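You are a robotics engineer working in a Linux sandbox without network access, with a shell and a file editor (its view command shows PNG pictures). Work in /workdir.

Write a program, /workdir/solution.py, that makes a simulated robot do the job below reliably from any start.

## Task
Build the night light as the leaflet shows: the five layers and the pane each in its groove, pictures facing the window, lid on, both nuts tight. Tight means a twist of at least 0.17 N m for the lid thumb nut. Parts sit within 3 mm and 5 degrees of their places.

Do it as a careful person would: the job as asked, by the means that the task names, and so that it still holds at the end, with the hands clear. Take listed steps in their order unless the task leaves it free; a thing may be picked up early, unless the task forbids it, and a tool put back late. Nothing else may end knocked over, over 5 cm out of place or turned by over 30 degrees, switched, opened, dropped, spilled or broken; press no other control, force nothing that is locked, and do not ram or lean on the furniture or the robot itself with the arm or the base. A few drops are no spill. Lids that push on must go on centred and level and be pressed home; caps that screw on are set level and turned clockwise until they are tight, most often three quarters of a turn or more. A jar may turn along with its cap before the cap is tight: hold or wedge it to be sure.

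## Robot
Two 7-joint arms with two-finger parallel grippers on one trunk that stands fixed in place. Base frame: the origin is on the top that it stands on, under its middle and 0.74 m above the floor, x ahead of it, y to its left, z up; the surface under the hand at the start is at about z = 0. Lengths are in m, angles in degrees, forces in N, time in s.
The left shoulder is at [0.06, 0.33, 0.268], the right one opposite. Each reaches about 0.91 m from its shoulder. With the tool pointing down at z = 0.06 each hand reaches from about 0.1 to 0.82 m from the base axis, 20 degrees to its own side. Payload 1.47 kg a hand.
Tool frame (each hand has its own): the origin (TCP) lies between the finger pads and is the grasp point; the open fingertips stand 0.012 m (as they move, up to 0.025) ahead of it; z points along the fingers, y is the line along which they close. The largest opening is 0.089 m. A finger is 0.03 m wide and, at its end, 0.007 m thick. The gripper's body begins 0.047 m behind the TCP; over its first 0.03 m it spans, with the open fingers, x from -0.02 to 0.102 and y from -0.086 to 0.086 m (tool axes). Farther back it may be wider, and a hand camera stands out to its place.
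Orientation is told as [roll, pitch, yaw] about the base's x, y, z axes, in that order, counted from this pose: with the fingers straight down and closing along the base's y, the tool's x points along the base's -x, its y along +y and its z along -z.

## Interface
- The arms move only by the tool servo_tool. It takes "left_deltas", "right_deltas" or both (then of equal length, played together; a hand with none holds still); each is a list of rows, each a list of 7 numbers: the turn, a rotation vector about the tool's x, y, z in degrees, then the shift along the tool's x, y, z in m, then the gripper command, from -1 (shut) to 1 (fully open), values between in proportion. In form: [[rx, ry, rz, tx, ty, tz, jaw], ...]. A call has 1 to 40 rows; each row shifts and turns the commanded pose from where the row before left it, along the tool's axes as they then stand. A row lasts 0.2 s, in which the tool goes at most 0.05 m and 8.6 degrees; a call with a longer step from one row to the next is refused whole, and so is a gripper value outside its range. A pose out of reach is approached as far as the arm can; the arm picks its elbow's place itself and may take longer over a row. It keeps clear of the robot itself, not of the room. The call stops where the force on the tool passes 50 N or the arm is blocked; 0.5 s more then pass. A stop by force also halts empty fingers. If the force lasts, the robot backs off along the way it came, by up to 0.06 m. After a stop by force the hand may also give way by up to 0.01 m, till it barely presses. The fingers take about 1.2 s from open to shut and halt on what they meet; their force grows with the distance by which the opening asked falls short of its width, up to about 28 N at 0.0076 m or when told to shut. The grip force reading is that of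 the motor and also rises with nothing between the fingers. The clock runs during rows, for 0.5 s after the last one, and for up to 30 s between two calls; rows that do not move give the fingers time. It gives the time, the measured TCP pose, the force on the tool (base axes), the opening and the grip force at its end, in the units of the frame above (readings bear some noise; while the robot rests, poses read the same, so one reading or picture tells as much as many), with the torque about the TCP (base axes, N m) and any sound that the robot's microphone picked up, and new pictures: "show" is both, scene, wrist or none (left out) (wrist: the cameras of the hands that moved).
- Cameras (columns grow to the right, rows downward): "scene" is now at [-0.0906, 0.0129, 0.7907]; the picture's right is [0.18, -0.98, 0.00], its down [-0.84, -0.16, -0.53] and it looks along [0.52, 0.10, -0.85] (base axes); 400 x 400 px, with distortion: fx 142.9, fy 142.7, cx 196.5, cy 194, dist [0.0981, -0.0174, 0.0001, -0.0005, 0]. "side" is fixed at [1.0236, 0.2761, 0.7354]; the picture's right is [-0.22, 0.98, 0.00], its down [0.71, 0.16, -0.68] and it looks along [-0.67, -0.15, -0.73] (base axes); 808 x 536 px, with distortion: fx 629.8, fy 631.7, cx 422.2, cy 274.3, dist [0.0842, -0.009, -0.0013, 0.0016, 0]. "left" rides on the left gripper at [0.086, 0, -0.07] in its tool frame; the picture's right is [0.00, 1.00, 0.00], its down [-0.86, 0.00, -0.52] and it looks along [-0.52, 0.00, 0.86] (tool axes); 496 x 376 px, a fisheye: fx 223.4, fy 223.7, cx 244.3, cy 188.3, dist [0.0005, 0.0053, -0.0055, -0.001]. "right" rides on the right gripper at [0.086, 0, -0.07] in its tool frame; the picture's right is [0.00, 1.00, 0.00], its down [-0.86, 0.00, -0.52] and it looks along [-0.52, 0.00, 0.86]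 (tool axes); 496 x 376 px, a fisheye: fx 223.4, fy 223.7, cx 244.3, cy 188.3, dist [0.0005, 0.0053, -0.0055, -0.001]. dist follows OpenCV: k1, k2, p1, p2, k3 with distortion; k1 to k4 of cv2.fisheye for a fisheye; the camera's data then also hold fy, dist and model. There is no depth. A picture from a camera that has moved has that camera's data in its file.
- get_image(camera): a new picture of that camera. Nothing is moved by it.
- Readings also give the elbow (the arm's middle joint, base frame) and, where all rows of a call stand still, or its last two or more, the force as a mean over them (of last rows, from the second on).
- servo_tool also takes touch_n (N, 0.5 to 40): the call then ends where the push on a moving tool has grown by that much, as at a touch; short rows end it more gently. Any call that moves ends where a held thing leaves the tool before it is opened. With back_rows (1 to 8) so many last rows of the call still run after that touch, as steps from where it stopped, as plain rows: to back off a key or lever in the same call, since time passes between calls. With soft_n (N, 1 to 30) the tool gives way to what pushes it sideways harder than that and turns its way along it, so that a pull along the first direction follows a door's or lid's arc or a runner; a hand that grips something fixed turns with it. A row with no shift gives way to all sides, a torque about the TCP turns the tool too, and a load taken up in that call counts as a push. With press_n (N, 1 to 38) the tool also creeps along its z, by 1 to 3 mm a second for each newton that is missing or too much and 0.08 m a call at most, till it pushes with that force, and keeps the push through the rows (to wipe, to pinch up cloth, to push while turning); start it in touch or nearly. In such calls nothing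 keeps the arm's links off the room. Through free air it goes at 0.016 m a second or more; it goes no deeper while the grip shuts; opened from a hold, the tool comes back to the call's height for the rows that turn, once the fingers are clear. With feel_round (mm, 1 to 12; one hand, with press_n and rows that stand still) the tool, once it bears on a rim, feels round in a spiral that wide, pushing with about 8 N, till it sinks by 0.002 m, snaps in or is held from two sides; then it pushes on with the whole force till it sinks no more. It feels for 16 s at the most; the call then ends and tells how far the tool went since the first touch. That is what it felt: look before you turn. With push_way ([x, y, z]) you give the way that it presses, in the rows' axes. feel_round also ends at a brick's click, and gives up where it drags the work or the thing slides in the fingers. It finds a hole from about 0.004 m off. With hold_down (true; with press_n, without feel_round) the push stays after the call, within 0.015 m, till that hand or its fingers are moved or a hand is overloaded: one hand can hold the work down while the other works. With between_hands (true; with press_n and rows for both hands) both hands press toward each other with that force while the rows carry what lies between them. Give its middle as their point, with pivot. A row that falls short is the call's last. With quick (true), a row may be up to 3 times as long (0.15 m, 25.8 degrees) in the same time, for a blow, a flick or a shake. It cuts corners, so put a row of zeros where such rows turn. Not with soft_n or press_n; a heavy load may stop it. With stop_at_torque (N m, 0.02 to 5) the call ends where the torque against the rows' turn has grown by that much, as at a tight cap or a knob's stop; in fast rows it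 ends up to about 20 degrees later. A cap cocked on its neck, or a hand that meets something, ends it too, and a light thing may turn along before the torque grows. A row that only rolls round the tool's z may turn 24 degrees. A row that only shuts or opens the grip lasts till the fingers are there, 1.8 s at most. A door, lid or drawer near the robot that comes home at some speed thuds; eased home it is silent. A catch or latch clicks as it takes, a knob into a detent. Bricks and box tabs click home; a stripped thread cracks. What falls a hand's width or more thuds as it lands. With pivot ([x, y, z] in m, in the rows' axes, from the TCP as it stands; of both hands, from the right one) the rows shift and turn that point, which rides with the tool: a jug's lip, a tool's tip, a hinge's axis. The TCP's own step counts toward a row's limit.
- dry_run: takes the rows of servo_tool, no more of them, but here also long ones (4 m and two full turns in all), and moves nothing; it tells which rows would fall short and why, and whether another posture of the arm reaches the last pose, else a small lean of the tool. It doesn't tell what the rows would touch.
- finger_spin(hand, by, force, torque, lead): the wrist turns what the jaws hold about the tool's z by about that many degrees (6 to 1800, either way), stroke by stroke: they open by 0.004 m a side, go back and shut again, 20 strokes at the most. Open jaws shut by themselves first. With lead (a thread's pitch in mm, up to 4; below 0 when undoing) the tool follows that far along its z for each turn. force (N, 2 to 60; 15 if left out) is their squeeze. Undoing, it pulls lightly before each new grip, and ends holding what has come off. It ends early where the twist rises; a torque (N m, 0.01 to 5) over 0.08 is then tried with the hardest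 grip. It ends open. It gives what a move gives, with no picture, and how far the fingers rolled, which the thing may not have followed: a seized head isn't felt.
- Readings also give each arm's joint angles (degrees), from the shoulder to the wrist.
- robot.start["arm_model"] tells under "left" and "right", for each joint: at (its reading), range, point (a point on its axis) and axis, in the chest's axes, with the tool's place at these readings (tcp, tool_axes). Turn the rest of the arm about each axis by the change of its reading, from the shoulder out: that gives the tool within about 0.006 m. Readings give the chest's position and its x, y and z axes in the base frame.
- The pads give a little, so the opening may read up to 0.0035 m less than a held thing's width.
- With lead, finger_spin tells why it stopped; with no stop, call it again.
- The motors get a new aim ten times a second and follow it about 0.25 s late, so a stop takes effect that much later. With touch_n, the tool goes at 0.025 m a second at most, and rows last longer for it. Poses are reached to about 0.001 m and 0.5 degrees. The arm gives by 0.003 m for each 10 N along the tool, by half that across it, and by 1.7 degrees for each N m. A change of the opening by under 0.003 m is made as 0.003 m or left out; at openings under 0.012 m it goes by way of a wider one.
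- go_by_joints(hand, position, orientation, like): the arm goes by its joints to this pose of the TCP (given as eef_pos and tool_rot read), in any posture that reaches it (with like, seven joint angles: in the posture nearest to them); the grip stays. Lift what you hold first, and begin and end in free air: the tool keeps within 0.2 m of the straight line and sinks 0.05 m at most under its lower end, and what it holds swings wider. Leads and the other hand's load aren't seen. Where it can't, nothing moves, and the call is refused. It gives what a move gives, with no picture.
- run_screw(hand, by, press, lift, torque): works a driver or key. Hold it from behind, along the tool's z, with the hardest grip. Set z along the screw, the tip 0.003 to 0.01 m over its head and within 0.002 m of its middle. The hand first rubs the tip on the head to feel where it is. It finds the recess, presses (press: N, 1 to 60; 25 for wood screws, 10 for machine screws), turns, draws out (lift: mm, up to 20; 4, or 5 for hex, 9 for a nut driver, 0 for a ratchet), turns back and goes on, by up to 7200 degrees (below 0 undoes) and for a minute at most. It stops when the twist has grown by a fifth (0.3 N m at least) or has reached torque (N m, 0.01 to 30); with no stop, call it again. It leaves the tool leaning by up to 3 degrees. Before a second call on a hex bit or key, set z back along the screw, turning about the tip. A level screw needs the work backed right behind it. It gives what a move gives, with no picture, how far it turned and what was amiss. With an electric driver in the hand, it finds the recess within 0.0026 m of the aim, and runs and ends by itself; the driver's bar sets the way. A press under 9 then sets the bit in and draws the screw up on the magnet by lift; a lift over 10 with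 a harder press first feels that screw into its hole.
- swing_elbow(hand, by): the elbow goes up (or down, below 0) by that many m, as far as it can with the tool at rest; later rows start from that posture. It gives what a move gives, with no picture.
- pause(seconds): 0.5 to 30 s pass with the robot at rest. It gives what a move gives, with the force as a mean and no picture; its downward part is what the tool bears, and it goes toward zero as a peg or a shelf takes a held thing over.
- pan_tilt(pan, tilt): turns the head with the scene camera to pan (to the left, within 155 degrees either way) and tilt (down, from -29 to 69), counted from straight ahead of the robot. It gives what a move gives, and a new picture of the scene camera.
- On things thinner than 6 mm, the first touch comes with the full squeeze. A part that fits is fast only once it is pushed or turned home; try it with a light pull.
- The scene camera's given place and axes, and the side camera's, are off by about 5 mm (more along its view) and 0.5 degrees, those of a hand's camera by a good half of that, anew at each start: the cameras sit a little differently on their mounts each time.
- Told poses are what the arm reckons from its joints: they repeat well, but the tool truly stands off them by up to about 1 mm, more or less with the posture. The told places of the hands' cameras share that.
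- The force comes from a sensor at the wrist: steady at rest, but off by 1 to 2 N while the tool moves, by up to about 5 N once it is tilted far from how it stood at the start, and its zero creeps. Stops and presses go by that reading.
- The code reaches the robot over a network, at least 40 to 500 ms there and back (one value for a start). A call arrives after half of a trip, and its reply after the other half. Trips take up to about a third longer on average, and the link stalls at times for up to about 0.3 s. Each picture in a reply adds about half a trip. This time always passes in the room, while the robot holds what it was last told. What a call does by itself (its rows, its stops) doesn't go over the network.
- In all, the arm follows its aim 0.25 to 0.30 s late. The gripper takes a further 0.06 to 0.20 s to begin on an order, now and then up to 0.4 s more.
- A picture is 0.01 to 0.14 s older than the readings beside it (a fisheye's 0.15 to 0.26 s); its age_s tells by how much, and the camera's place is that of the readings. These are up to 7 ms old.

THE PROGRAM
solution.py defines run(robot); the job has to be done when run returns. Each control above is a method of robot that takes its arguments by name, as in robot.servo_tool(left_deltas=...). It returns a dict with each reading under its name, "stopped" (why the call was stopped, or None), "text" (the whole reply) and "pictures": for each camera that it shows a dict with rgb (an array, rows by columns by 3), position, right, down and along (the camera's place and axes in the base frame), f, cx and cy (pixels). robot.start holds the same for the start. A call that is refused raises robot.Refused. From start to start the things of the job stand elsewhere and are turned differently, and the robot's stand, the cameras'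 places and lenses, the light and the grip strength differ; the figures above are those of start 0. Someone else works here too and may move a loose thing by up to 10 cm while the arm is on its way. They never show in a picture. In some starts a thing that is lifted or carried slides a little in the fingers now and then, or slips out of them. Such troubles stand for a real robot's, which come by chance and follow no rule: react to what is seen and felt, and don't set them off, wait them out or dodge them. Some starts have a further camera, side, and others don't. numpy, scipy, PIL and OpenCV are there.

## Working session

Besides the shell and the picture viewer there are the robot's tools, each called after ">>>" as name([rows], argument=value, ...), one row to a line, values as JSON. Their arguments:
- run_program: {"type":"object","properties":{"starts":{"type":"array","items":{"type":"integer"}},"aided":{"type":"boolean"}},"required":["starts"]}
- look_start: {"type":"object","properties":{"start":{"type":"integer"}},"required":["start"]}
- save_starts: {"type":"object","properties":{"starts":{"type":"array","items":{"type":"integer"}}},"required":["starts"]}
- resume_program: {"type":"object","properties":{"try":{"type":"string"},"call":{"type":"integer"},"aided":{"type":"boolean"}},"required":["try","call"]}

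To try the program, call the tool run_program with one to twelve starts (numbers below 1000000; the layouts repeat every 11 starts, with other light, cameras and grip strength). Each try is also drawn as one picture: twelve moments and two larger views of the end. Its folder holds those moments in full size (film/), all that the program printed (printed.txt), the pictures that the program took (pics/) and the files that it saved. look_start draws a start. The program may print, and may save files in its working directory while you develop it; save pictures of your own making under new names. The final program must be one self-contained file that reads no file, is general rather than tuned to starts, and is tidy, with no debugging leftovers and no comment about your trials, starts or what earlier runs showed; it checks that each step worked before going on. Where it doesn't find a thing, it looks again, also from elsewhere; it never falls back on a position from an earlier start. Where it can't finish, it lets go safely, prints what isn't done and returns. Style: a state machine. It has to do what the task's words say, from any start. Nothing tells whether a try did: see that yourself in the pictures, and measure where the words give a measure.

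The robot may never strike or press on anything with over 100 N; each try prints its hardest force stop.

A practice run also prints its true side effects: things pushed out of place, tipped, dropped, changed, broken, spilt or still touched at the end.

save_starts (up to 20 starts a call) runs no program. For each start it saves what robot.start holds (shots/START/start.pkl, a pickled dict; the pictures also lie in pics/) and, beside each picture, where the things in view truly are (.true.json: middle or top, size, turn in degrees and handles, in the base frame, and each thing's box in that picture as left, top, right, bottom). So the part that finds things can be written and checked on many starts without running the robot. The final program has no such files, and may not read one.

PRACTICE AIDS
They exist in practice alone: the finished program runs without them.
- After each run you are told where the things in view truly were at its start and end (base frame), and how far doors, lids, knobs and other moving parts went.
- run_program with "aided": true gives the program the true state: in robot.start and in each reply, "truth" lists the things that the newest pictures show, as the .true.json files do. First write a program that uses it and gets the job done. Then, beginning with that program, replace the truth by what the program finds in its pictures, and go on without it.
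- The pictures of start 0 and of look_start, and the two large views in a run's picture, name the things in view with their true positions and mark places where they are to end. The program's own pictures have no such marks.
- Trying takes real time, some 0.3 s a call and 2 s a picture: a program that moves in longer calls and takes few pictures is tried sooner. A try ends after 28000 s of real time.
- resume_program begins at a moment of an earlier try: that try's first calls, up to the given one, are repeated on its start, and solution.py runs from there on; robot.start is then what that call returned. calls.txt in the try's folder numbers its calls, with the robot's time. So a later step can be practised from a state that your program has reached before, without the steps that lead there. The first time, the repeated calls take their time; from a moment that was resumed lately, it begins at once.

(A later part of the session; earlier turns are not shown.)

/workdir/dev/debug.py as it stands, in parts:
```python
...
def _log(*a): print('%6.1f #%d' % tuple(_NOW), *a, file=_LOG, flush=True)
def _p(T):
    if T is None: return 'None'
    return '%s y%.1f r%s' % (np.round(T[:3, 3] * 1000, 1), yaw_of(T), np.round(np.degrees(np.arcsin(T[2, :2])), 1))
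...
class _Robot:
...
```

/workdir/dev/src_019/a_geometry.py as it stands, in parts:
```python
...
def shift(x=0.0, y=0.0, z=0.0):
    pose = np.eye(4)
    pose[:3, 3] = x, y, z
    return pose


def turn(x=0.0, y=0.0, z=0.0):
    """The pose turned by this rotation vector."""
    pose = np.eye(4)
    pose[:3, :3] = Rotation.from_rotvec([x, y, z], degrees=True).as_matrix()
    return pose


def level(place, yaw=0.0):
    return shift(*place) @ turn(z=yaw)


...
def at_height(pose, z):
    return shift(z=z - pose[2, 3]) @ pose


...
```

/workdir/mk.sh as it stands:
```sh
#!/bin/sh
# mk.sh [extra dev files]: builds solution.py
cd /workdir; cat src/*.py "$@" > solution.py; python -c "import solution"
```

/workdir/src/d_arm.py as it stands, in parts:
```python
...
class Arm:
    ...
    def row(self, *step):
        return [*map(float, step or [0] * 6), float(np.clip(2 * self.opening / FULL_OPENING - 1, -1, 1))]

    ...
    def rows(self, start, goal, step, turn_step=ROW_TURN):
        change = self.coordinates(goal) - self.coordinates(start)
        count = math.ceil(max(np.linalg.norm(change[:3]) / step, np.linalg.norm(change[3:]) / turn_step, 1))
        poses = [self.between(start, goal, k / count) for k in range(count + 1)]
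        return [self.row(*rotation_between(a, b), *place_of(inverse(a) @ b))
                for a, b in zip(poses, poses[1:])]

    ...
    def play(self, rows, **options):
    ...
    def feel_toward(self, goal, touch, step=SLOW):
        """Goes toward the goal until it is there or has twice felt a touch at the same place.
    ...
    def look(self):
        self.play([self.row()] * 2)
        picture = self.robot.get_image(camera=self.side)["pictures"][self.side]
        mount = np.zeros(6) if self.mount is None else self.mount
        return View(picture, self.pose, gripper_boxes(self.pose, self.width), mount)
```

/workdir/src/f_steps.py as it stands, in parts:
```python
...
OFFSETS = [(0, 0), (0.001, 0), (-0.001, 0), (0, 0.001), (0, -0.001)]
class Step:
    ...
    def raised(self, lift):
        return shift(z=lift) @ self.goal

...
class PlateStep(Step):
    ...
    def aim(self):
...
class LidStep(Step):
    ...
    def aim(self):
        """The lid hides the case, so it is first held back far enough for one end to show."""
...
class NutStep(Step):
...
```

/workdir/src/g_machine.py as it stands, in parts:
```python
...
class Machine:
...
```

```bash
cd /workdir && cat src/f_steps.py; cat dev/debug.py; cat dev/ed.py
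```

```text
# ---------------------------------------------------------------------------------------- steps

class State(Enum):
    FIND = auto()
    PICK = auto()
    AIM = auto()
    PLACE = auto()
    RUN_DOWN = auto()
    TIGHTEN = auto()
    CHECK = auto()
    PUT_BACK = auto()
    NEXT = auto()
    FINISH = auto()
    DONE = auto()


# Where a part is set, from where it is reckoned to fit, as one attempt after another misses.
OFFSETS = [(0, 0), (0.001, 0), (-0.001, 0), (0, 0.001), (0, -0.001)]


class Step:
    """Takes one part to its place. A method for each state does its work and returns the next."""
    side = "right"
    carry_height = CLEAR_HEIGHT

    def __init__(self, bench, thing, name):
        self.bench, self.thing, self.name = bench, thing, name
        self.pose = None  # where the part was last seen
        self.hold = None  # the tool's pose for taking it
        self.grip = None  # its pose in the tool's frame
        self.goal = None  # the tool's pose with the part in its place
        self.misses = 0

    @property
    def arm(self):
        return self.bench.arm

    def sightings(self, height, yaws=HALF_TURN):
        return self.bench.sightings(self.thing, height, self.pose, yaws, [self.bench.case_box()])

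    def take(self, width, load):
        """Goes down to the hold and grasps the part, which the fingers centre between them."""
        arm = self.arm
        if not arm.feel_toward(self.hold, touch=4, step=0.005):
            raise Trouble("the fingers met something on their way down")
        arm.grasp(width, load)
        x, _, z = place_of(inverse(arm.pose) @ self.pose)
        nominal = inverse(self.hold) @ upright(self.pose)
        self.grip = shift(x, 0, z) @ turn(*rotation_between(np.eye(4), nominal))

    def measure_grip(self, view, freedom):
        """Corrects the part's pose in the hand from this picture."""
        seen = self.thing.refine([view], view.tool @ self.grip, freedom, (6, 3, 2, 1.5))
        if seen is None:
            raise Trouble("it doesn't sit in the hand as it should")
        self.grip = inverse(view.tool) @ seen

    def raised(self, lift):
        return shift(z=lift) @ self.goal

    def line_up(self, lift, points, tolerance):
        """Holds the part this far above its place, with these points of it right over theirs."""
        self.goal = self.goal @ shift(*OFFSETS[self.misses % len(OFFSETS)])
        self.arm.settle(self.raised(lift), apply(self.grip, points), tolerance)

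    def lower(self, lift, near_enough, touch, step):
        """Lowers the part until it is `lift` above its place or rests on something."""
        self.arm.feel_toward(self.raised(lift), touch, step)
        if self.arm.height > self.raised(near_enough)[2, 3]:
            self.misses += 1
            self.arm.move(at_height(self.arm.aim, self.carry_height), GENTLE)
            raise Trouble("it didn't go into its place")

    def put_back(self):
        arm = self.arm
        arm.travel(at_height(self.hold, self.carry_height), self.carry_height, 0.02)
        arm.move(shift(z=0.03) @ self.hold, GENTLE)
        arm.settle(shift(z=0.02) @ self.hold, [place_of(self.grip)])
        arm.feel_toward(self.hold, touch=4)
        arm.open(arm.width + 0.02)
        return State.FIND


class PlateStep(Step):
    side = "left"
    carry_height = 0.25
    HOLD_HEIGHT = 0.007  # of the TCP over the top edge
    LOAD = ((-0.075, -0.003, 0.004), (0.075, 0.003, 0.11))
    FEET = [(-PLATE_LENGTH / 2, 0, -PLATE_HEIGHT), (PLATE_LENGTH / 2, 0, -PLATE_HEIGHT)]

    def __init__(self, bench, groove):
        super().__init__(bench, PLATES[groove], PLATES[groove].name)
        self.seat = shift(0, (groove - 2.5) * GROOVE_PITCH, GROOVE_TOP)

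    @staticmethod
    def viewpoint(pose, beyond=0.04):
        """The tool pose that has the camera in the plate's plane."""
        return overhead(place_of(pose), 180 + wrap(yaw_of(pose), 180), pose[2, 3] + 0.085, beyond)

    def find_front(self, sky):
        """The sky's pose with +y toward the side that shows the moon."""
        xs, zs = np.meshgrid(np.linspace(-0.06, 0.06, 80), np.linspace(-0.06, -0.01, 20))
        face = np.dstack([xs, 0 * xs, zs])
        counts = []
        for side in (1, -1):
            self.arm.travel(self.viewpoint(sky @ shift(y=side * 0.06)))
            yellow = chroma(50)(self.arm.look().colours(apply(sky, face)))
            counts.append(np.sum(yellow > np.median(yellow) + 40))
        return sky if counts[0] >= counts[1] else sky @ turn(z=180)

    def find(self):
        """A second picture, from past the plate's end, tells how it leans."""
        bench = self.bench
        arm = bench.use(self.side)
        arm.open(0.024)
        pose = bench.locate(self.thing, self.sightings(RACK_TOP), self.viewpoint)
        if bench.plates_front is None:
            bench.plates_front = self.find_front(upright(pose))
        self.pose = turned_like(pose, bench.plates_front)
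        for beyond in (0.135, 0.12, 0.105, 0.09):
            if arm.reaches(self.viewpoint(pose, beyond)):
                arm.travel(self.viewpoint(pose, beyond))
                self.pose, _ = fit([bench.close_view, arm.look()], self.thing.edges, self.thing.fine,
                                   self.pose, (0, 1e3, 0, 5, 0, 1e3), (6, 4, 2, 1.5))
                break
        return State.PICK

    def pick(self):
        """A plate that leans in its slot is taken above its foot, so that the fingers right it."""
        arm = self.arm
        foot = apply(self.pose, (0, 0, -PLATE_HEIGHT + 0.006))
        self.hold = down((*foot[:2], self.pose[2, 3] + self.HOLD_HEIGHT), yaw_of(self.viewpoint(self.pose)))
        arm.travel(shift(z=0.03) @ self.hold)
        arm.settle(shift(z=0.024) @ self.hold, [(-0.07, 0, 0.1), (0.07, 0, 0.1)], 0.0006)
        self.take(PLATE_THICKNESS, self.LOAD)
        arm.move(at_height(self.hold, self.carry_height), GENTLE)
        return State.AIM

    def aim(self):
        bench, arm = self.bench, self.arm
        for _ in range(4):
            self.goal = bench.case @ self.seat @ inverse(self.grip)
            arm.travel(at_height(self.goal, self.carry_height), self.carry_height, 0.02)
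            if bench.sight_case(arm.look()):
                break
        self.goal = bench.case @ self.seat @ inverse(self.grip)
        arm.move(self.raised(PLATE_HEIGHT + 0.012), GENTLE)
        view = arm.look()
        if not bench.sight_case(view):
            raise Trouble("the case has moved")
        self.measure_grip(view, (3, 1, 0, 0.5, 0, 0.5))
        self.goal = bench.case @ self.seat @ inverse(self.grip)
        self.line_up(PLATE_HEIGHT + 0.009, self.FEET, 0.0005)
        return State.PLACE

    def place(self):
        """The fingers can't follow the plate all the way; it drops the last bit in its groove."""
        self.lower(0.012, PLATE_HEIGHT / 2, touch=4, step=0.005)
        self.arm.open(0.008)
        return State.CHECK

    def check(self):
        bench, arm = self.bench, self.arm
        arm.travel(self.viewpoint(bench.case @ self.seat), step=0.02)
        view = arm.look()
        bench.sight_case(view)
        seat = bench.case @ self.seat
        seen = self.thing.refine([view], seat, (1e3, 1e3, 10, 0, 0, 1e3), (5, 3, 2, 1.5))
        if seen is None or distance(seen, seat) > 0.005:
            raise Trouble("it isn't home in its groove")
        return State.NEXT


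class LidStep(Step):
    carry_height = 0.2
    HOLD_HEIGHT = LAMP_TOP + 0.005
    LOAD = ((-0.092, -0.06, 0.02), (0.092, 0.06, 0.036))
    HOLES = [(-STUD_OFFSET, 0, 0), (STUD_OFFSET, 0, 0)]

    def __init__(self, bench):
        super().__init__(bench, LID, "lid")

    def hold_for(self, pose):
        """A reachable tool pose at the lamp box that keeps the camera off the case, or None."""
        on_case = pose[2, 3] > CASE_HEIGHT / 2
        for half in (0, 180):
            hold = down(apply(pose, (0, 0, self.HOLD_HEIGHT)), wrap(yaw_of(pose), 180) + half)
            if (on_case or self.bench.clears_case(hold)) and self.arm.reaches(hold):
                return hold
        return None

    def viewpoint(self, pose):
        self.hold = self.hold_for(pose)
        if self.hold is None:
            return None
        return overhead(place_of(pose), yaw_of(self.hold), max(CLEAR_HEIGHT, pose[2, 3] + 0.1), 0.03)

    def find(self):
        self.bench.use(self.side).open(0.06)
        self.pose = self.bench.locate(LID, self.sightings(LID_REST), self.viewpoint)
        return State.PICK

    def pick(self):
        arm = self.arm
        arm.travel(shift(z=0.04) @ self.hold)
        seen = LID.find(arm.look(), self.pose, 0.01, np.arange(-4, 5, 2))
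        if seen is None:
            raise Trouble("it isn't where it was")
        self.pose = seen
        self.hold = down(apply(seen, (0, 0, self.HOLD_HEIGHT)), yaw_of(turned_like(seen, self.hold)))
        self.take(LAMP_WIDTH, self.LOAD)
        arm.move(aloft(self.hold, self.carry_height), GENTLE)
        return State.AIM

    def goal_now(self):
        """The tool's pose with the lid on the case and the camera at the far end."""
        seat = at_height(self.bench.case, CASE_HEIGHT)
        goals = (pose @ inverse(self.grip) for pose in (seat, seat @ turn(z=180)))
        return max(goals, key=lambda goal: goal[0, 0])

    def aim(self):
        """The lid hides the case, so it is first held back far enough for one end to show."""
        bench, arm = self.bench, self.arm
        for _ in range(4):
            arm.travel(at_height(self.goal_now(), 0.24) @ shift(-0.035), self.carry_height, 0.02)
            if bench.sight_case(arm.look()):
                break
        self.goal = self.goal_now()
        arm.move(self.raised(0.04), GENTLE)
        self.measure_grip(arm.look(), (5, 1, 5, 0.3, 0.3, 0.5))
        self.goal = self.goal_now()
        self.line_up(0.028, self.HOLES, 0.0004)
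        return State.PLACE

    def place(self):
        self.lower(-0.006, 0.014, touch=4, step=SLOW)
        self.arm.open(0.05)
        return State.CHECK

    def check(self):
        bench, arm = self.bench, self.arm
        seat = at_height(bench.case, CASE_HEIGHT)
        arm.travel(overhead(place_of(seat), yaw_of(self.goal), 0.21, 0.07), self.carry_height, 0.02)
        view = arm.look()
        self.pose = LID.find(view, seat, MOVED_BY, SMALL_TURNS)
        if self.pose is None or abs(self.pose[2, 3] - CASE_HEIGHT) > 0.003:
            raise Trouble("it doesn't lie flat on the case")
        for x, y, _ in self.HOLES:
            if STUD.find(view, self.pose @ shift(x, y, STUD_TOP - CASE_HEIGHT), 0.002, [0]) is None:
                raise Trouble("a stud doesn't show through it")
        bench.case, bench.lid_on = at_height(self.pose, 0.0), True
        return State.NEXT


class NutStep(Step):
    HOLD_HEIGHT = 0.0135
    LOAD = ((-0.013, -0.013, 0.012), (0.013, 0.013, 0.032))
    THREAD_START, SEATED = 0.137, 0.133  # heights of its top
    PITCH = 1.0  # mm
    SNUG, TIGHT = 0.1, 0.25  # N m, the latter with a margin over what is asked for

    def __init__(self, bench, end, name):
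        super().__init__(bench, NUT, name)
        self.end = end
        self.tight = False

    def viewpoint(self, pose):
        """Also chooses a reachable hold that keeps the camera off the case."""
        for yaw in self.arm.sign * np.array([0, 90, 45, 135, 180, -135]):
            self.hold = down(apply(pose, (0, 0, self.HOLD_HEIGHT)), yaw)
            goal = overhead(place_of(pose), yaw, CLEAR_HEIGHT)
            if self.bench.clears_case(self.hold) and self.arm.reaches(goal, aloft(self.hold, CLEAR_HEIGHT), self.hold):
                return goal
        return None

    def find(self):
        self.bench.use(self.side).open(0.05)
        self.pose = self.bench.locate(NUT, self.sightings(BOARD_TOP + NUT_HEIGHT, [0]), self.viewpoint, [0])
        return State.PICK

    def pick(self):
        arm = self.arm
        arm.travel(shift(z=0.035) @ self.hold)
        seen = NUT.refine([self.bench.close_view, arm.look()], self.pose, (1e3, 1e3, 1e3, 0, 0, 0), (10, 5, 2, 1.5))
        if seen is None:
            raise Trouble("it isn't where it was")
        self.pose = seen
        self.hold = down(apply(seen, (0, 0, self.HOLD_HEIGHT)), yaw_of(self.hold))
        arm.settle(shift(z=0.015) @ self.hold, [(0, 0, 0.02)])
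        self.take(NUT_DIAMETER, self.LOAD)
        arm.move(shift(z=0.04) @ self.hold, GENTLE)
        arm.move(aloft(self.hold, CLEAR_HEIGHT), GENTLE)
        return State.AIM

    def stud(self, height=STUD_TOP):
        return self.bench.case @ shift(self.end * STUD_OFFSET, 0, height)

    def look_at_stud(self):
        """A picture from right above the stud, with the fingers over the lid."""
        for _ in range(4):
            yaw = yaw_of(self.bench.case) + (180 if self.end > 0 else 0)
            self.arm.travel(overhead(place_of(self.stud()), yaw, 0.185), step=0.02)
            view = self.arm.look()
            if self.bench.sight_case(view):
                return view
        raise Trouble("the case doesn't keep still")

    def aim(self):
        arm = self.arm
        view = self.look_at_stud()
        stud = STUD.find(view, self.stud(), 0.003, [0])
        if stud is None:
            raise Trouble("its stud isn't to be seen")
        seen, _ = fit([view], NUT_HOLE, green, view.tool @ self.grip, (0, 0, 5, 0, 0, 0), (6, 3, 1.5))
        self.grip = inverse(view.tool) @ seen
        tool = down((*stud[:2, 3], self.THREAD_START), yaw_of(view.tool))
        self.goal = tool @ shift(*-place_of(self.grip))
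        arm.travel(self.raised(0.02), step=0.02)
        self.line_up(0.013, [(0, 0, -NUT_HEIGHT)], 0.0003)
        return State.PLACE

    def place(self):
        self.lower(-0.004, 0.0072, touch=3, step=0.002)
        self.pose = at_height(upright(self.goal @ self.grip), self.THREAD_START)
        self.arm.open(0.034)
        return State.RUN_DOWN

    def run_down(self):
        arm = self.arm
        self.hold = down(apply(self.pose, (0, 0, self.HOLD_HEIGHT)), yaw_of(arm.pose))
        if distance(arm.pose, self.hold) > 0.01:
            arm.travel(shift(z=0.015) @ self.hold)
        if not arm.feel_toward(self.hold, touch=4):
            raise Trouble("the fingers met something on their way down")
        if not any(arm.spin(900, self.SNUG, self.PITCH) for _ in range(3)):
            raise Trouble("it doesn't run down its thread")
        return State.TIGHTEN

    def tighten(self):
        self.tight = self.arm.spin(60, self.TIGHT, self.PITCH)
        if not self.tight:
            raise Trouble("the twist didn't rise far enough")
        return State.CHECK

    def check(self):
        """Two pictures tell how high the nut sits."""
        arm = self.arm
        arm.open(0.04)
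        first = self.look_at_stud()
        arm.move(arm.aim @ shift(0.06), 0.02)
        self.pose = NUT.find(first, self.stud(self.SEATED), 0.004, [0])
        if self.pose is not None:
            self.pose = NUT.refine([first, arm.look()], self.pose, (1e3, 1e3, 1e3, 0, 0, 0), (10, 5, 2, 1.5))
        if self.pose is None:
            return State.FIND
        if not self.tight:
            return State.RUN_DOWN
        if distance(self.pose, self.stud(self.SEATED)) > 0.0025:
            raise Trouble("it doesn't sit on the lid")
        return State.NEXT


# ==== DEBUG (development only) ====
import pickle as _pk, time as _tm, traceback as _tb
np.set_printoptions(precision=2, suppress=True, linewidth=200)
_LOG = open('log.txt', 'w'); _N = [0]; _T = {}; _NOW = [0.0, 0]; _KEEP = True; _SKIP = 0
def _log(*a): print('%6.1f #%d' % tuple(_NOW), *a, file=_LOG, flush=True)
def _p(T):
    if T is None: return 'None'
    return '%s y%.1f r%s' % (np.round(T[:3, 3] * 1000, 1), yaw_of(T), np.round(np.degrees(np.arcsin(T[2, :2])), 1))
def _truth(tr):
    for i, t in enumerate(tr or []):
        if 'centre' not in t: continue
        v = (tuple(t['centre']), t.get('yaw'), t.get('tilt'))
        if 'nut' in t['name']:
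            v = (v[0], v[2])
            if v not in _T and not 0.14 < v[0][2]: _T[v] = 1; _log('      TRUTH nut', *v)
        elif _T.get(t['name']) != v:
            if t['name'] not in _T or 'layer' not in t['name'] and 'pane' not in t['name'] or abs(_T[t['name']][0][2] - v[0][2]) > 0.0005 or v[2] != _T[t['name']][2] or abs(v[0][2]-0.062)>0.002: _log('      TRUTH', t['name'], *v)
            _T[t['name']] = v
class _Robot:
    def __init__(s, r): s._r = r; s.start = r.start; s.Refused = r.Refused; s.reply = r.start; _truth(r.start.get('truth'))
    def __getattr__(s, n):
        def call(**k):
            _NOW[1] += 1; r = getattr(s._r, n)(**k); _NOW[0] = r.get('time_s', _NOW[0]); s.reply = r
            if r.get('stopped') or n == 'finger_spin':
                h = k.get('hand') or ('left' if 'left_deltas' in k else 'right')
                _log('    stop', r[h + '_eef_pos'], r[h + '_tool_rot'], 'F', r[h + '_force'], r[h + '_torque'], 'w', r[h + '_grip_width'], 'J7', r[h + '_joint angles'][6], r['text'].split('head pan')[1][20:].strip().replace('\n', ' | ')[:170])
                if n == 'finger_spin': _log('      yaws', [(t['name'][-4:], t['yaw']) for t in r.get('truth', []) if 'nut' in t['name'] and t['centre'][2] > 0.1 or 'case' in t['name']])
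            _truth(r.get('truth')); return r
        return call
def _wrap(cls, name, after):
    f = getattr(cls, name) if cls else globals()[name]
    def g(*a, **k):
        r = f(*a, **k); after(r, *a, **k); return r
    setattr(cls, name, g) if cls else globals().__setitem__(name, g)
def _saw(v, arm):
    _N[0] += 1; v.n = _N[0]; d = dict(arm.robot.reply['pictures'][arm.side])
    d.update(p=arm.pose[:3, 3], R=arm.pose[:3, :3], w=arm.width, truth=arm.robot.reply.get('truth'), mount=arm.mount, load=arm.load)
    if _KEEP: _pk.dump(d, open('v%03d.pkl' % _N[0], 'wb'))
    _log('  look', _N[0], arm.side, _p(arm.pose))
_wrap(Arm, 'look', _saw)
_NAMES = {id(t.edges): t.name for t in [CASE, LID, STUD, NUT, *PLATES]}
_wrap(None, 'fit', lambda r, V, E, *a, **k: _log('    fit', _NAMES.get(id(E), '?'), [v.n for v in V], _p(r[0]), 'sup %.2f' % r[1], a[4] if len(a) > 4 else ''))
_wrap(Arm, 'settle', lambda r, arm, goal, pts, *a: _log('    settled', np.round((apply(arm.pose, pts) - apply(goal, pts))[:, :2].ravel() * 1000, 1), _p(arm.pose)))
_wrap(Arm, 'feel_toward', lambda r, arm, goal, *a, **k: _log('    felt', r, _p(arm.pose), 'goal z %.1f' % (1000 * goal[2, 3])))
_wrap(Arm, 'open', lambda r, arm, w: _log('    jaws', w, arm.width, 'T', arm.torque))
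for _n in ('take', 'measure_grip'): _wrap(Step, _n, lambda r, s, *a, **k: _log('    grip', np.round(place_of(s.grip) * 1000, 2), np.round(wrap(Rotation.from_matrix((TOOL_DOWN @ s.grip)[:3, :3]).as_euler('xyz', degrees=True), 180), 2)))
_h = Machine.handler
def _handler(s, state):
    _log(s.steps[0].name if s.steps else '', state.name); return _h(s, state)
Machine.handler = _handler
_wrap(Machine, 'recover', lambda r, s, state, t: _log('TROUBLE', t, '->', r.name))
def run(robot):
    m = Machine(_Robot(robot)); del m.steps[:_SKIP]; m.bench.lid_on = _SKIP > 6
    m.run(); _log('END cpu %.0f' % _tm.process_time())
def sub(f,*pairs):
    f='/workdir/src/'+f if '/' not in f else f
    s=open(f).read()
    for a,b in zip(pairs[::2],pairs[1::2]):
        assert s.count(a)==1,(s.count(a),a)
        s=s.replace(a,b)
    open(f,'w').write(s)
def span(f,a,b,new):
    f='/workdir/src/'+f if '/' not in f else f
    s=open(f).read(); i=s.index(a); j=s.index(b,i) if b else len(s)
    open(f,'w').write(s[:i]+new+s[j:])
```

View /workdir/start0/pics/000_side.png

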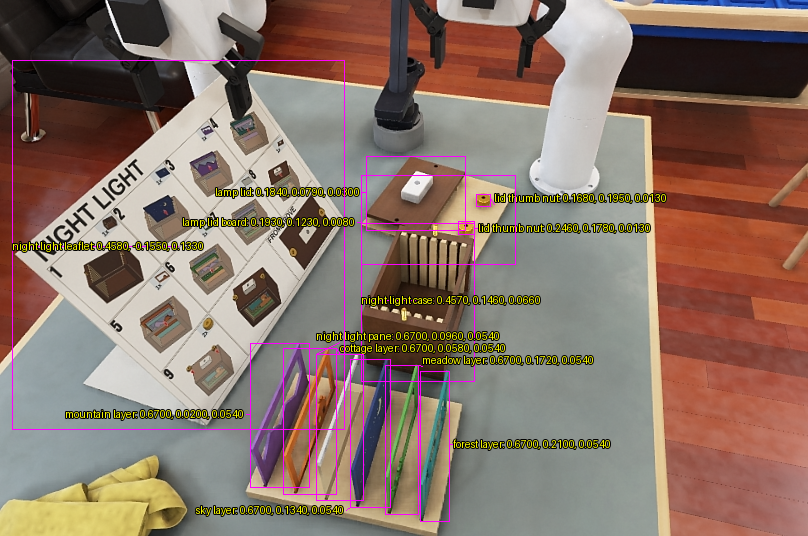

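```bash
cd /workdir && cat dev/t.py dev/m1.py dev/e16.py; ls runs | tail -20; ls runs/023_start2; cat runs/023_start2/log.txt | cut -c1-200
```

```text
import sys,glob,pickle,time,os
import numpy as np, cv2
np.set_printoptions(precision=2,suppress=True,linewidth=200)
def build(*parts):
    g={'__name__':'sol'}
    import types; m=types.ModuleType('sol'); sys.modules['sol']=m
    exec(compile(''.join(open(f).read() for f in sorted(glob.glob('/workdir/src/*.py')) if not parts or os.path.basename(f)[0] in parts),'sol','exec'),m.__dict__); return m
def load(S,f,mount=None,extra=()):
    d=pickle.load(open(sorted(glob.glob(f))[0] if '*' in f else f,'rb'))
    T=np.eye(4); T[:3,:3]=d['R']; T[:3,3]=d['p']
    if mount is None: mount=d.get('mount') if d.get('mount') is not None else np.zeros(6)
    if d.get('load') is not None: extra=[S.Box(T,*d['load'])] if extra=='load' else extra
    v=S.View(d,T,S.gripper_boxes(T,d['w'])+([] if extra=='load' else list(extra)),mount); v.truth=d.get('truth') or []; return v
def truth(S,v,name):
    t=[t for t in v.truth if t['name']==name]
    return S.level(t[0]['centre'],S.wrap(t[0]['yaw'],180)) if t else None
def draw(S,v,thing=None,pose=None,scale=2,reach=1.5,im=None,edges=None):
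    if im is None: im=cv2.resize(v.rgb.astype(np.uint8),None,fx=scale,fy=scale,interpolation=cv2.INTER_CUBIC)[...,::-1].copy()
    if thing is not None and pose is not None:
        E=(edges or thing.edges).moved(pose); seen,found,px,_=S.find_edges(v,E,thing.fine,reach); u=v.project(E.point)
        for a,s,f,q in zip(u,seen,found,px):
            if s: cv2.circle(im,tuple(int(x) for x in np.round(((a+.5)*scale-.5)*16)),20,(0,255,0) if f and np.linalg.norm(q-a)<.8 else (0,0,255),-1,cv2.LINE_AA,4)
    return im
def sheet(ims,cols,f='/workdir/v1.png'):
    h=max(i.shape[0] for i in ims); w=max(i.shape[1] for i in ims)
    ims=[cv2.copyMakeBorder(i,0,h-i.shape[0],0,w-i.shape[1],cv2.BORDER_CONSTANT) for i in ims]
    while len(ims)%cols: ims.append(0*ims[0])
    cv2.imwrite(f,np.vstack([np.hstack(ims[i:i+cols]) for i in range(0,len(ims),cols)]))
def crop(im,v,p,r,scale):
    u=(v.project(p)*scale).astype(int); im=cv2.copyMakeBorder(im,r*scale,r*scale,r*scale,r*scale,cv2.BORDER_CONSTANT); return im[u[1]:u[1]+2*r*scale,u[0]:u[0]+2*r*scale]
NAMES=['sky layer','mountain layer','forest layer','cottage layer','meadow layer','night light pane']
def xyy(S,T): return np.r_[T[:2,3]*1000,S.yaw_of(T)]
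from t import *
fs=sys.argv[3:]; sc=float(sys.argv[1]); cols=int(sys.argv[2])
ims=[]
for f in fs:
    f,*c=f.split(':')
    f=sorted(glob.glob(f))[0]
    im=pickle.load(open(f,'rb'))['rgb'][...,::-1] if f.endswith('pkl') else cv2.imread(f)
    if c: x0,y0,x1,y1=map(int,c[0].split(',')); im=im[y0:y1,x0:x1]
    ims.append(cv2.resize(np.ascontiguousarray(im),None,fx=sc,fy=sc,interpolation=cv2.INTER_CUBIC if sc>1 else cv2.INTER_AREA))
h=max(i.shape[0] for i in ims); w=max(i.shape[1] for i in ims)
ims=[cv2.copyMakeBorder(i,0,h-i.shape[0],0,w-i.shape[1],cv2.BORDER_CONSTANT) for i in ims]
while len(ims)%cols: ims.append(0*ims[0])
cv2.imwrite('/workdir/v1.png',np.vstack([np.hstack(ims[i:i+cols]) for i in range(0,len(ims),cols)]))

def run(robot):
    r = _Robot(robot); m = Machine(r); b = m.bench; b.lid_on = True
    arm = b.arm = b.arms['right']; arm.mount = np.array(MOUNT); arm.opening = 0; arm.load = NutStep.LOAD
    b.case = level((0.4575, 0.1242, 0), -16.1); s = m.steps[-1]; s.grip = shift(-0.00045, 0, 0.0134) @ turn(y=180)
    for k, (off, how) in enumerate([((0, 0), 'firm'), ((0, 0), 'soft'), ((0.001, 0), 'firm'), ((0.001, 0), 'soft'), ((0, 0.0007), 'firm'), ((0, 0.0007), 'soft'), ((0, -0.002), 'soft'), ((0, -0.002), 'firm')]):
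        OFFSETS[0] = off; _log('=====', off, how)
        s.aim()
        if k < 2:
            arm.look(); arm.move(shift(z=0.012) @ arm.aim); arm.look(); s.line_up(0.013, [(0, 0, -NUT_HEIGHT)], 0.0003)
        arm.feel_toward(s.raised(-0.004), 3, 0.002)
        if how == 'firm': arm.feel_toward(s.raised(-0.004), 8, 0.002)
        else:
            for i in range(2):
                arm.play([arm.row()] * 8, press_n=6, soft_n=1); arm.aim = arm.pose
                _log('  pressed', _p(arm.pose), r.reply['right_force'])
        arm.move(at_height(arm.pose, 0.18), SLOW)
MOUNT=[1.53,-0.07,0.86,-0.17,0.06,-0.4,]
016_start0
017_start1
017_start2
017_start9
018_start1
018_start2
018_start9
019_start1
019_start2
019_start3
019_start9
020_start3
021_start3
022_start1
022_start2
022_start4
022_start5
022_start6
022_start7
023_start2
calls.txt
film
film.png
log.txt
pics
printed.txt
solution.py
v001.pkl
v002.pkl
v003.pkl
v004.pkl
v005.pkl
v006.pkl
v007.pkl
   0.0 #0       TRUTH night light case (0.457, 0.123, 0.066) 164.0 0
   0.0 #0       TRUTH sky layer (0.447, 0.087, 0.062) 164.0 0
   0.0 #0       TRUTH mountain layer (0.451, 0.101, 0.062) 164.0 0
   0.0 #0       TRUTH forest layer (0.454, 0.116, 0.062) 164.0 0
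   0.0 #0       TRUTH cottage layer (0.458, 0.13, 0.062) 164.0 0
   0.0 #0       TRUTH meadow layer (0.463, 0.145, 0.062) 164.0 0
   0.0 #0       TRUTH night light pane (0.468, 0.159, 0.062) 164.0 0
   0.0 #0       TRUTH lamp lid (0.457, 0.124, 0.126) -16.0 0
   0.0 #0       TRUTH nut (0.535, 0.101, 0.127) 0
   0.0 #0       TRUTH lamp lid board (0.175, 0.145, 0.008) 169.0 0
   0.0 #0       TRUTH night light leaflet (0.355, -0.159, 0.133) 167.0 0
   0.0 #0       TRUTH layer rack (0.67, 0.115, 0.008) -180.0 0
   0.0 #0 ===== (0, 0) firm
 585.3 #4   look 1 right [461.5 122.  185.1] y-16.0 r[-0.1  0.1]
 585.3 #4     fit lid [1] [457.7 124.2 111.5] y-16.1 r[0. 0.] sup 0.93 
 585.3 #4     fit stud [1] [379.6 145.7 132. ] y-16.1 r[0. 0.] sup 1.00 
 585.3 #4     fit ? [1] [462.  121.9 172.1] y-16.0 r[0.1 0.1] sup 0.69 
 590.8 #8     settled [-0.2 -0.2] [378.9 145.7 163.2] y-16.1 r[-0.2  0. ]
 591.8 #10   look 2 right [378.9 145.7 163.2] y-16.1 r[-0.2  0. ]
 593.7 #13   look 3 right [379.1 146.  174.8] y-16.1 r[-0.2  0. ]
 595.3 #14     settled [-0.1 -0.1] [379.  145.8 163.2] y-16.1 r[-0.2  0. ]
 596.9 #15     stop [0.379, 0.1461, 0.1568] [0.0, -0.1, -16.1] F [-1.0, -0.7, -0.2] [0.07, -0.07, 0.01] w 0.0245 J7 -95.0 stopped in row 5 (right hand): the force on the tool changed by as much as was
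 596.9 #15       TRUTH nut (0.38, 0.146, 0.136) 0
 598.6 #16     stop [0.3784, 0.146, 0.1509] [0.0, -0.1, -16.1] F [-0.5, -0.3, 0.7] [0.08, -0.05, 0.0] w 0.0245 J7 -94.8 stopped in row 6 (right hand): the force on the tool changed by as much as was a
 598.6 #16       TRUTH nut (0.379, 0.146, 0.13) 0
 599.6 #17     stop [0.3784, 0.146, 0.1509] [0.0, -0.1, -16.1] F [-0.5, -0.3, 0.7] [0.08, -0.04, 0.01] w 0.0245 J7 -94.8 stopped in row 2 (right hand): the force on the tool changed by as much as was 
 599.6 #17     felt False [378.4 146.  150.9] y-16.1 r[-0.1  0. ] goal z 146.0
 601.1 #18     stop [0.3785, 0.146, 0.1509] [0.0, -0.1, -16.1] F [-0.7, -0.4, 0.8] [0.08, -0.07, 0.03] w 0.0245 J7 -94.8 stopped in row 3 (right hand): the force on the tool changed by as much as was 
 602.5 #19     stop [0.3786, 0.1461, 0.1508] [-0.2, 0.3, -15.5] F [-1.1, -1.1, 0.6] [0.12, -0.07, 0.02] w 0.0239 J7 -95.6 stopped in row 3 (right hand): the force on the tool changed by as much as was
 602.5 #19     felt False [378.6 146.1 150.8] y-15.5 r[ 0.3 -0.2] goal z 146.0
 605.1 #20       TRUTH nut (0.534, 0.101, 0.127) 0
 605.1 #20 ===== (0, 0) soft
 607.7 #23   look 4 right [462.5 121.5 184.8] y-16.4 r[-0.1  0.1]
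 607.7 #23     fit lid [4] [456.9 124.1 111.5] y-16.1 r[0. 0.] sup 0.93 
 607.7 #23     fit stud [4] [378.7 145.7 132. ] y-16.1 r[0. 0.] sup 0.88 
 607.7 #23     fit ? [4] [463.  121.4 171.9] y-16.4 r[0.1 0.1] sup 0.56 
 616.4 #29     settled [0.2 0.1] [378.7 146.  162.8] y-16.4 r[ 0.3 -0.2]
 617.4 #31   look 5 right [378.7 146.  162.8] y-16.4 r[ 0.3 -0.2]
 619.3 #34   look 6 right [377.9 145.9 174.7] y-16.4 r[ 0.2 -0.1]
 620.8 #35     settled [-0.2 -0.1] [378.  145.7 163. ] y-16.5 r[-0.2  0.2]
 623.1 #36     stop [0.378, 0.1456, 0.15] [0.2, -0.2, -16.5] F [-0.3, -0.8, 0.7] [0.08, -0.09, -0.01] w 0.0232 J7 -94.4 stopped in row 9 (right hand): the force on the tool changed by as much as was a
 623.1 #36       TRUTH night light case (0.456, 0.123, 0.066) 164.0 0
 623.1 #36       TRUTH lamp lid (0.456, 0.124, 0.126) -16.0 0
 623.1 #36       TRUTH nut (0.378, 0.146, 0.13) 0
 624.2 #37     stop [0.378, 0.1456, 0.15] [0.1, 0.0, -16.1] F [-0.4, -0.5, 0.7] [0.09, -0.1, 0.0] w 0.0232 J7 -94.9 stopped in row 3 (right hand): the force on the tool changed by as much as was asked
 624.2 #37     felt False [378.  145.6 150. ] y-16.1 r[0.  0.1] goal z 145.9
 626.6 #38   pressed [378.1 145.6 150. ] y-16.1 r[0.2 0.1] [-0.5, -0.5, 6.1]
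 628.8 #39   pressed [378.1 145.6 150. ] y-16.1 r[0.2 0.1] [-0.3, -0.5, 6.1]
 631.4 #40       TRUTH night light case (0.444, 0.127, 0.079) 165.0 10
 631.4 #40       TRUTH sky layer (0.433, 0.091, 0.074) 165.0 10
 631.4 #40       TRUTH mountain layer (0.437, 0.105, 0.074) 165.0 10
 631.4 #40       TRUTH forest layer (0.44, 0.119, 0.074) 165.0 10
 631.4 #40       TRUTH cottage layer (0.444, 0.134, 0.074) 165.0 10
 631.4 #40       TRUTH meadow layer (0.449, 0.148, 0.074) 165.0 10
 631.4 #40       TRUTH night light pane (0.454, 0.163, 0.074) 165.0 10
 631.4 #40       TRUTH lamp lid (0.454, 0.125, 0.138) -15.0 10
 631.4 #40       TRUTH nut (0.531, 0.103, 0.124) 10
 631.4 #40 ===== (0.001, 0) firm
 633.0 #41       TRUTH night light case (0.523, 0.107, 0.082) 166.0 13
 633.0 #41       TRUTH sky layer (0.513, 0.07, 0.077) 166.0 13
 633.0 #41       TRUTH mountain layer (0.517, 0.085, 0.077) 166.0 13
 633.0 #41       TRUTH forest layer (0.519, 0.099, 0.078) 166.0 13
 633.0 #41       TRUTH cottage layer (0.523, 0.114, 0.078) 166.0 13
 633.0 #41       TRUTH meadow layer (0.527, 0.128, 0.077) 166.0 13
 633.0 #41       TRUTH night light pane (0.532, 0.143, 0.077) 166.0 13
 633.0 #41       TRUTH lamp lid (0.536, 0.104, 0.14) -14.0 13
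 633.0 #41       TRUTH nut (0.612, 0.085, 0.123) 13
 633.0 #41       TRUTH layer rack (0.693, 0.11, 0.008) 178.0 0
 634.1 #42       TRUTH sky layer (0.513, 0.07, 0.078) 166.0 13
 634.1 #42       TRUTH forest layer (0.52, 0.099, 0.078) 166.0 13
 634.1 #42       TRUTH nut (0.613, 0.085, 0.123) 13
 634.1 #43       TRUTH mountain layer (0.517, 0.084, 0.077) 166.0 13
 634.1 #43   look 7 right [459.5 122.1 182.2] y-16.1 r[ 0.2 -0.3]
 634.1 #43     fit lid [7] [456.3 122.2 112. ] y-15.5 r[0. 0.] sup 0.02 
 634.1 #43     fit lid [7] [552.  100.2 118.6] y-2.7 r[0. 0.] sup 0.49 
```

```bash
cd /workdir && cat > dev/e17.py <<'E'

def run(robot):
    r = _Robot(robot); m = Machine(r); b = m.bench; b.lid_on = True
    arm = b.arm = b.arms['right']; arm.mount = np.array(MOUNT); arm.opening = 0; arm.load = NutStep.LOAD
    b.case = level((0.4575, 0.1242, 0), -16.1); s = m.steps[-1]; s.grip = shift(-0.00045, 0, 0.0134) @ turn(y=180)
    for k, off in enumerate([(0, 0), (0.001, 0), (-0.001, 0), (0, 0.001), (0, -0.001), (0.0017, 0), (-0.0017, 0), (0, 0.0017), (0, -0.0017), (0, 0.003)]):
        OFFSETS[0] = off; _log('=====', off)
        s.aim(); arm.look()
        if not arm.feel_toward(s.raised(0.003), 3, 0.002) or arm.height > s.raised(0.0045)[2, 3]:
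            try:
                arm.play(arm.rows(arm.pose, at_height(arm.pose, s.raised(0.003)[2, 3]), 0.0005) + [arm.row()] * 3, soft_n=1.5, touch_n=12)
            except robot.Refused as e:
                _log('refused', e)
            arm.aim = arm.pose
            _log('  soft', _p(arm.pose), r.reply['right_force'])
        arm.feel_toward(at_height(arm.pose, 0.175), 3)
MOUNT=[1.53,-0.07,0.86,-0.17,0.06,-0.4,]
E
./mk.sh dev/debug.py dev/e17.py
```

```text
(no output)
```

>>> resume_program(try="022_start2", call=374, aided=true)

```text
start 2: the program ran to its end; ended at 788 s after 155 calls; force stops 0; side effects: light nut1 is still touched; picture: runs/024_start2/film.png
truly, at the start (base frame, m): night light case middle [0.456, 0.124, 0.066], turned 165.0 degrees; sky layer middle [0.67, 0.134, 0.054], turned 180.0 degrees; mountain layer middle [0.67, 0.02, 0.054], turned -180.0 degrees; forest layer middle [0.67, 0.21, 0.054], turned 180.0 degrees; cottage layer middle [0.67, 0.058, 0.054], turned 180.0 degrees; meadow layer middle [0.67, 0.172, 0.054], turned 180.0 degrees; night light pane middle [0.67, 0.096, 0.054], turned 180.0 degrees; lamp lid middle [0.166, 0.101, 0.03], turned 169.0 degrees; lid thumb nut middle [0.226, 0.201, 0.013], turned 79.0 degrees; lid thumb nut middle [0.148, 0.217, 0.013], turned 79.0 degrees; night light leaflet middle [0.355, -0.159, 0.133], turned 167.0 degrees; lamp lid board middle [0.175, 0.145, 0.008], turned 169.0 degrees
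truly, at the end (base frame, m): night light case middle [0.456, 0.123, 0.066], turned 164.0 degrees; forest layer middle [0.454, 0.116, 0.062], turned 164.0 degrees; cottage layer middle [0.458, 0.13, 0.062], turned 164.0 degrees; meadow layer middle [0.463, 0.144, 0.062], turned 164.0 degrees; night light pane middle [0.467, 0.159, 0.062], turned 164.0 degrees; lamp lid middle [0.457, 0.124, 0.126], turned -16.0 degrees; lid thumb nut middle [0.534, 0.101, 0.127], turned -129.0 degrees; lid thumb nut middle [0.381, 0.148, 0.155], turned 52.0 degrees; lamp lid board middle [0.175, 0.145, 0.008], turned 169.0 degrees; night light leaflet middle [0.355, -0.159, 0.133], turned 167.0 degrees; layer rack middle [0.67, 0.115, 0.008], turned -180.0 degrees
```

```bash
cd /workdir && grep -v "look\|fit lid\|layer\|pane\|fit ?" runs/024_start2/log.txt | cut -c1-135 | tail -n +7
```

```text
 585.3 #4     fit stud [1] [379.6 145.8 132. ] y-16.1 r[0. 0.] sup 1.00 
 597.2 #12     settled [-0.1 -0. ] [379.  145.9 162.7] y-15.9 r[0.  0.1]
 599.9 #15     stop [0.3791, 0.1461, 0.1571] [0.1, 0.0, -15.9] F [-0.9, -0.7, 0.2] [0.06, -0.07, 0.0] w 0.0245 J7 -95.4 stopped in row 
 599.9 #15       TRUTH nut (0.379, 0.146, 0.137) 0
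 601.1 #16     stop [0.3791, 0.1459, 0.1567] [0.1, 0.0, -15.9] F [-0.5, -0.6, -0.2] [0.07, -0.07, 0.01] w 0.0245 J7 -95.3 stopped in ro
 601.1 #16       TRUTH nut (0.38, 0.146, 0.136) 0
 601.1 #16     felt False [379.1 145.9 156.7] y-15.9 r[0.  0.1] goal z 153.0
 603.9 #17       TRUTH nut (0.379, 0.146, 0.133) 0
 603.9 #17   soft [379.  146.1 153.1] y-16.4 r[0.  0.1] [-0.4, -0.4, 0.0]
 606.1 #18     felt True [379.1 146.1 175.3] y-16.4 r[0.  0.1] goal z 175.0
 606.1 #18 ===== (0.001, 0)
 609.5 #22     fit stud [3] [379.4 145.8 132. ] y-16.1 r[0. 0.] sup 1.00 
 616.5 #27     settled [-0.3 -0.1] [377.8 146.1 162.6] y-15.8 r[0.1 0.1]
 619.2 #30     felt True [378.1 145.9 152.8] y-15.9 r[-0.1  0.1] goal z 153.0
 621.4 #31     felt True [377.2 146.6 175.2] y-15.8 r[0. 0.] goal z 175.0
 621.4 #31 ===== (-0.001, 0)
 625.0 #35     fit stud [5] [379.3 145.9 132. ] y-16.2 r[0. 0.] sup 1.00 
 631.9 #40     settled [ 0.1 -0. ] [380.  145.7 162.3] y-15.8 r[0. 0.]
 634.5 #43     stop [0.3803, 0.146, 0.159] [0.0, 0.0, -15.8] F [-0.4, -0.6, 0.7] [0.08, -0.06, 0.0] w 0.0232 J7 -95.6 stopped in row 4 
 634.5 #43       TRUTH nut (0.382, 0.146, 0.139) 0
 635.6 #44     stop [0.38, 0.1458, 0.159] [0.0, 0.0, -15.8] F [-0.6, -0.8, 1.0] [0.06, -0.07, 0.0] w 0.0232 J7 -95.6 stopped in row 3 (
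 635.6 #44       TRUTH nut (0.382, 0.145, 0.139) 0
 635.6 #44     felt False [380.  145.8 159. ] y-15.8 r[0. 0.] goal z 152.1
 639.6 #45   soft [380.3 145.6 159. ] y-15.8 r[0.1 0.1] [-0.9, 0.8, 2.8]
 641.5 #46     felt True [380.1 145.7 174.6] y-15.8 r[0. 0.] goal z 175.0
 641.5 #46 ===== (0, 0.001)
 644.9 #50     fit stud [7] [379.3 146.  132. ] y-16.1 r[0. 0.] sup 1.00 
 650.3 #54       TRUTH nut (0.381, 0.146, 0.14) 0
 658.3 #59     settled [ 0.2 -0.3] [379.4 146.7 161.6] y-16.3 r[0.1 0.2]
 660.8 #62     stop [0.3791, 0.147, 0.1586] [0.1, 0.1, -16.3] F [-1.0, -0.9, 0.4] [0.07, -0.04, -0.01] w 0.0232 J7 -95.0 stopped in row
 660.8 #62       TRUTH nut (0.381, 0.146, 0.138) 0
 661.9 #63     stop [0.3792, 0.147, 0.1586] [0.2, 0.1, -16.3] F [-0.7, -0.7, 0.5] [0.07, -0.04, -0.01] w 0.0232 J7 -95.0 stopped in row
 661.9 #63     felt False [379.2 147.  158.6] y-16.3 r[0.1 0.2] goal z 151.6
 665.9 #64       TRUTH nut (0.38, 0.145, 0.134) 0
 665.9 #64   soft [377.8 145.8 154.6] y-16.2 r[-0.1 -0.2] [-0.6, -0.3, -0.1]
 667.9 #65     felt True [378.4 145.8 175.3] y-16.2 r[-0.1 -0.2] goal z 175.0
 667.9 #65 ===== (0, -0.001)
 671.3 #69     fit stud [9] [379.5 146.  132. ] y-16.2 r[0. 0.] sup 1.00 
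 679.9 #75     settled [-0.2  0.2] [378.7 145.3 161.3] y-16.1 r[0.2 0.1]
 682.5 #78     stop [0.3781, 0.146, 0.157] [0.1, 0.3, -16.0] F [-1.8, 0.4, -0.7] [0.11, -0.03, 0.0] w 0.0232 J7 -95.3 stopped in row 5 
 682.5 #78       TRUTH nut (0.38, 0.146, 0.137) 0
 683.6 #79     stop [0.3781, 0.1453, 0.1578] [0.1, 0.1, -16.1] F [-1.7, -0.7, 0.5] [0.08, -0.03, -0.01] w 0.0232 J7 -95.2 stopped in ro
 683.6 #79       TRUTH nut (0.38, 0.145, 0.137) 0
 683.6 #79     felt False [378.1 145.3 157.8] y-16.1 r[0.1 0.1] goal z 151.5
 687.4 #80       TRUTH nut (0.38, 0.145, 0.133) 0
 687.4 #80   soft [377.6 145.6 153.8] y-16.1 r[-0.2 -0.2] [-0.5, 0.1, -0.1]
 689.6 #81     felt True [377.9 145.7 174. ] y-16.1 r[-0.2 -0.3] goal z 175.0
 689.6 #81 ===== (0.0017, 0)
 693.0 #85     fit stud [11] [379.5 145.7 132. ] y-16.2 r[0. 0.] sup 1.00 
 696.8 #88       TRUTH nut (0.379, 0.145, 0.14) 0
 698.4 #89     settled [ 0.  -0.2] [377.5 146.  160.9] y-16.0 r[0.1 0.1]
 702.2 #92     stop [0.3775, 0.1462, 0.151] [0.1, 0.1, -16.1] F [-1.4, -0.7, -0.1] [0.07, -0.08, 0.0] w 0.0232 J7 -94.9 stopped in row 
 702.2 #92       TRUTH nut (0.379, 0.146, 0.131) 0
 703.0 #93     felt True [377.5 146.6 151.5] y-15.5 r[-0.1 -0.4] goal z 151.6
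 706.2 #94     felt True [377.1 146.5 173.9] y-15.5 r[-0.2 -0.3] goal z 175.0
 706.2 #94 ===== (-0.0017, 0)
 709.6 #98     fit stud [13] [379.4 146.6 132. ] y-16.3 r[0. 0.] sup 1.00 
 713.4 #101       TRUTH nut (0.382, 0.146, 0.14) 1
 713.4 #101     settled [-0.3  0.1] [380.3 146.5 161. ] y-16.1 r[-0.2 -0.4]
 715.7 #104     stop [0.3803, 0.1465, 0.1591] [-0.4, -0.2, -16.1] F [-0.6, -0.3, 0.7] [0.07, -0.09, 0.0] w 0.0232 J7 -95.1 stopped in r
 716.8 #105     stop [0.3802, 0.1465, 0.159] [-0.2, -0.1, -16.0] F [-0.9, -0.7, 0.9] [0.08, -0.08, 0.0] w 0.0232 J7 -95.1 stopped in ro
 716.8 #105     felt False [380.2 146.5 159. ] y-16.0 r[-0.1 -0.2] goal z 151.5
 721.2 #106   soft [380.4 145.9 158.7] y-16.0 r[0.  0.1] [-0.8, -0.7, 2.9]
 723.0 #107     felt True [379.6 145.  175.1] y-16.0 r[0.  0.1] goal z 175.0
 723.0 #107 ===== (0, 0.0017)
 726.4 #111     fit stud [15] [379.2 146.  132. ] y-16.3 r[0. 0.] sup 0.94 
 733.4 #116     settled [-0.2  0.2] [379.  147.9 161.7] y-16.0 r[-0.1  0.2]
 735.9 #119     stop [0.3795, 0.1475, 0.1589] [0.2, -0.1, -16.0] F [-0.8, -0.4, 0.6] [0.09, -0.1, 0.0] w 0.0232 J7 -95.1 stopped in row
 735.9 #119       TRUTH nut (0.381, 0.147, 0.139) 0
 737.1 #120     stop [0.3795, 0.1474, 0.1589] [0.1, -0.1, -16.0] F [-0.7, -0.6, 0.6] [0.09, -0.1, -0.01] w 0.0232 J7 -95.1 stopped in r
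 737.1 #120     felt False [379.5 147.4 158.9] y-16.0 r[-0.1  0.1] goal z 151.7
 741.3 #121       TRUTH nut (0.38, 0.146, 0.135) 0
 741.3 #121   soft [377.9 146.3 155.5] y-16.0 r[0. 0.] [-0.7, -0.4, -0.2]
 743.3 #122     felt True [377.6 146.1 175.3] y-15.9 r[0. 0.] goal z 175.0
 743.3 #122 ===== (0, -0.0017)
 746.7 #126     fit stud [17] [379.1 146.  132. ] y-16.3 r[0. 0.] sup 1.00 
 758.5 #134     settled [0. 0.] [378.2 144.5 161.6] y-15.8 r[-0.1  0.2]
 761.1 #137     stop [0.378, 0.1445, 0.158] [0.2, 0.0, -15.8] F [-1.4, -0.2, 0.0] [0.08, -0.06, -0.02] w 0.0232 J7 -95.4 stopped in row
 761.1 #137       TRUTH nut (0.534, 0.101, 0.127) 0
 761.1 #137       TRUTH nut (0.38, 0.144, 0.138) 0
 762.4 #138     stop [0.3775, 0.1449, 0.1574] [0.2, 0.0, -15.8] F [-1.2, -0.4, -0.2] [0.1, -0.09, -0.02] w 0.0232 J7 -95.4 stopped in r
 762.4 #138       TRUTH night light case (0.456, 0.123, 0.066) 164.0 0
 762.4 #138       TRUTH nut (0.379, 0.144, 0.137) 0
 762.4 #138     felt False [377.5 144.9 157.4] y-15.8 r[0.  0.2] goal z 151.6
 766.0 #139       TRUTH nut (0.379, 0.144, 0.133) 1
 766.0 #139   soft [376.9 144.8 153.2] y-15.8 r[-0.7  0.1] [-1.0, -0.2, 0.2]
 767.2 #140     stop [0.3771, 0.145, 0.1561] [0.1, -0.7, -15.8] F [-0.9, -0.4, 0.0] [0.09, -0.09, 0.0] w 0.0232 J7 -94.7 stopped in row
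 767.2 #140       TRUTH nut (0.379, 0.145, 0.136) 1
 769.2 #141     felt True [377.1 145.  175. ] y-15.8 r[-0.7  0.1] goal z 175.0
 769.2 #141 ===== (0, 0.003)
 772.6 #145     fit stud [19] [378.6 145.1 132. ] y-15.8 r[0. 0.] sup 1.00 
 778.0 #149     settled [ 0.1 -0.2] [379.3 147.9 161.7] y-16.7 r[0.3 0. ]
 780.5 #152     stop [0.3794, 0.1483, 0.159] [0.0, 0.3, -16.2] F [-0.6, -0.6, 0.7] [0.08, -0.08, -0.01] w 0.0232 J7 -95.1 stopped in ro
 780.5 #152       TRUTH nut (0.381, 0.148, 0.139) 0
 781.6 #153     stop [0.3794, 0.1483, 0.159] [0.0, 0.3, -16.2] F [-0.7, -0.6, 0.8] [0.1, -0.09, -0.01] w 0.0232 J7 -95.1 stopped in row
 781.6 #153     felt False [379.4 148.3 159. ] y-16.2 r[ 0.3 -0. ] goal z 151.7
 785.8 #154   soft [379.1 147.9 159. ] y-16.2 r[ 0.3 -0. ] [-0.4, -0.3, 1.1]
 787.6 #155     felt True [379.7 147.8 175.1] y-16.1 r[-0.1  0.2] goal z 175.0
```

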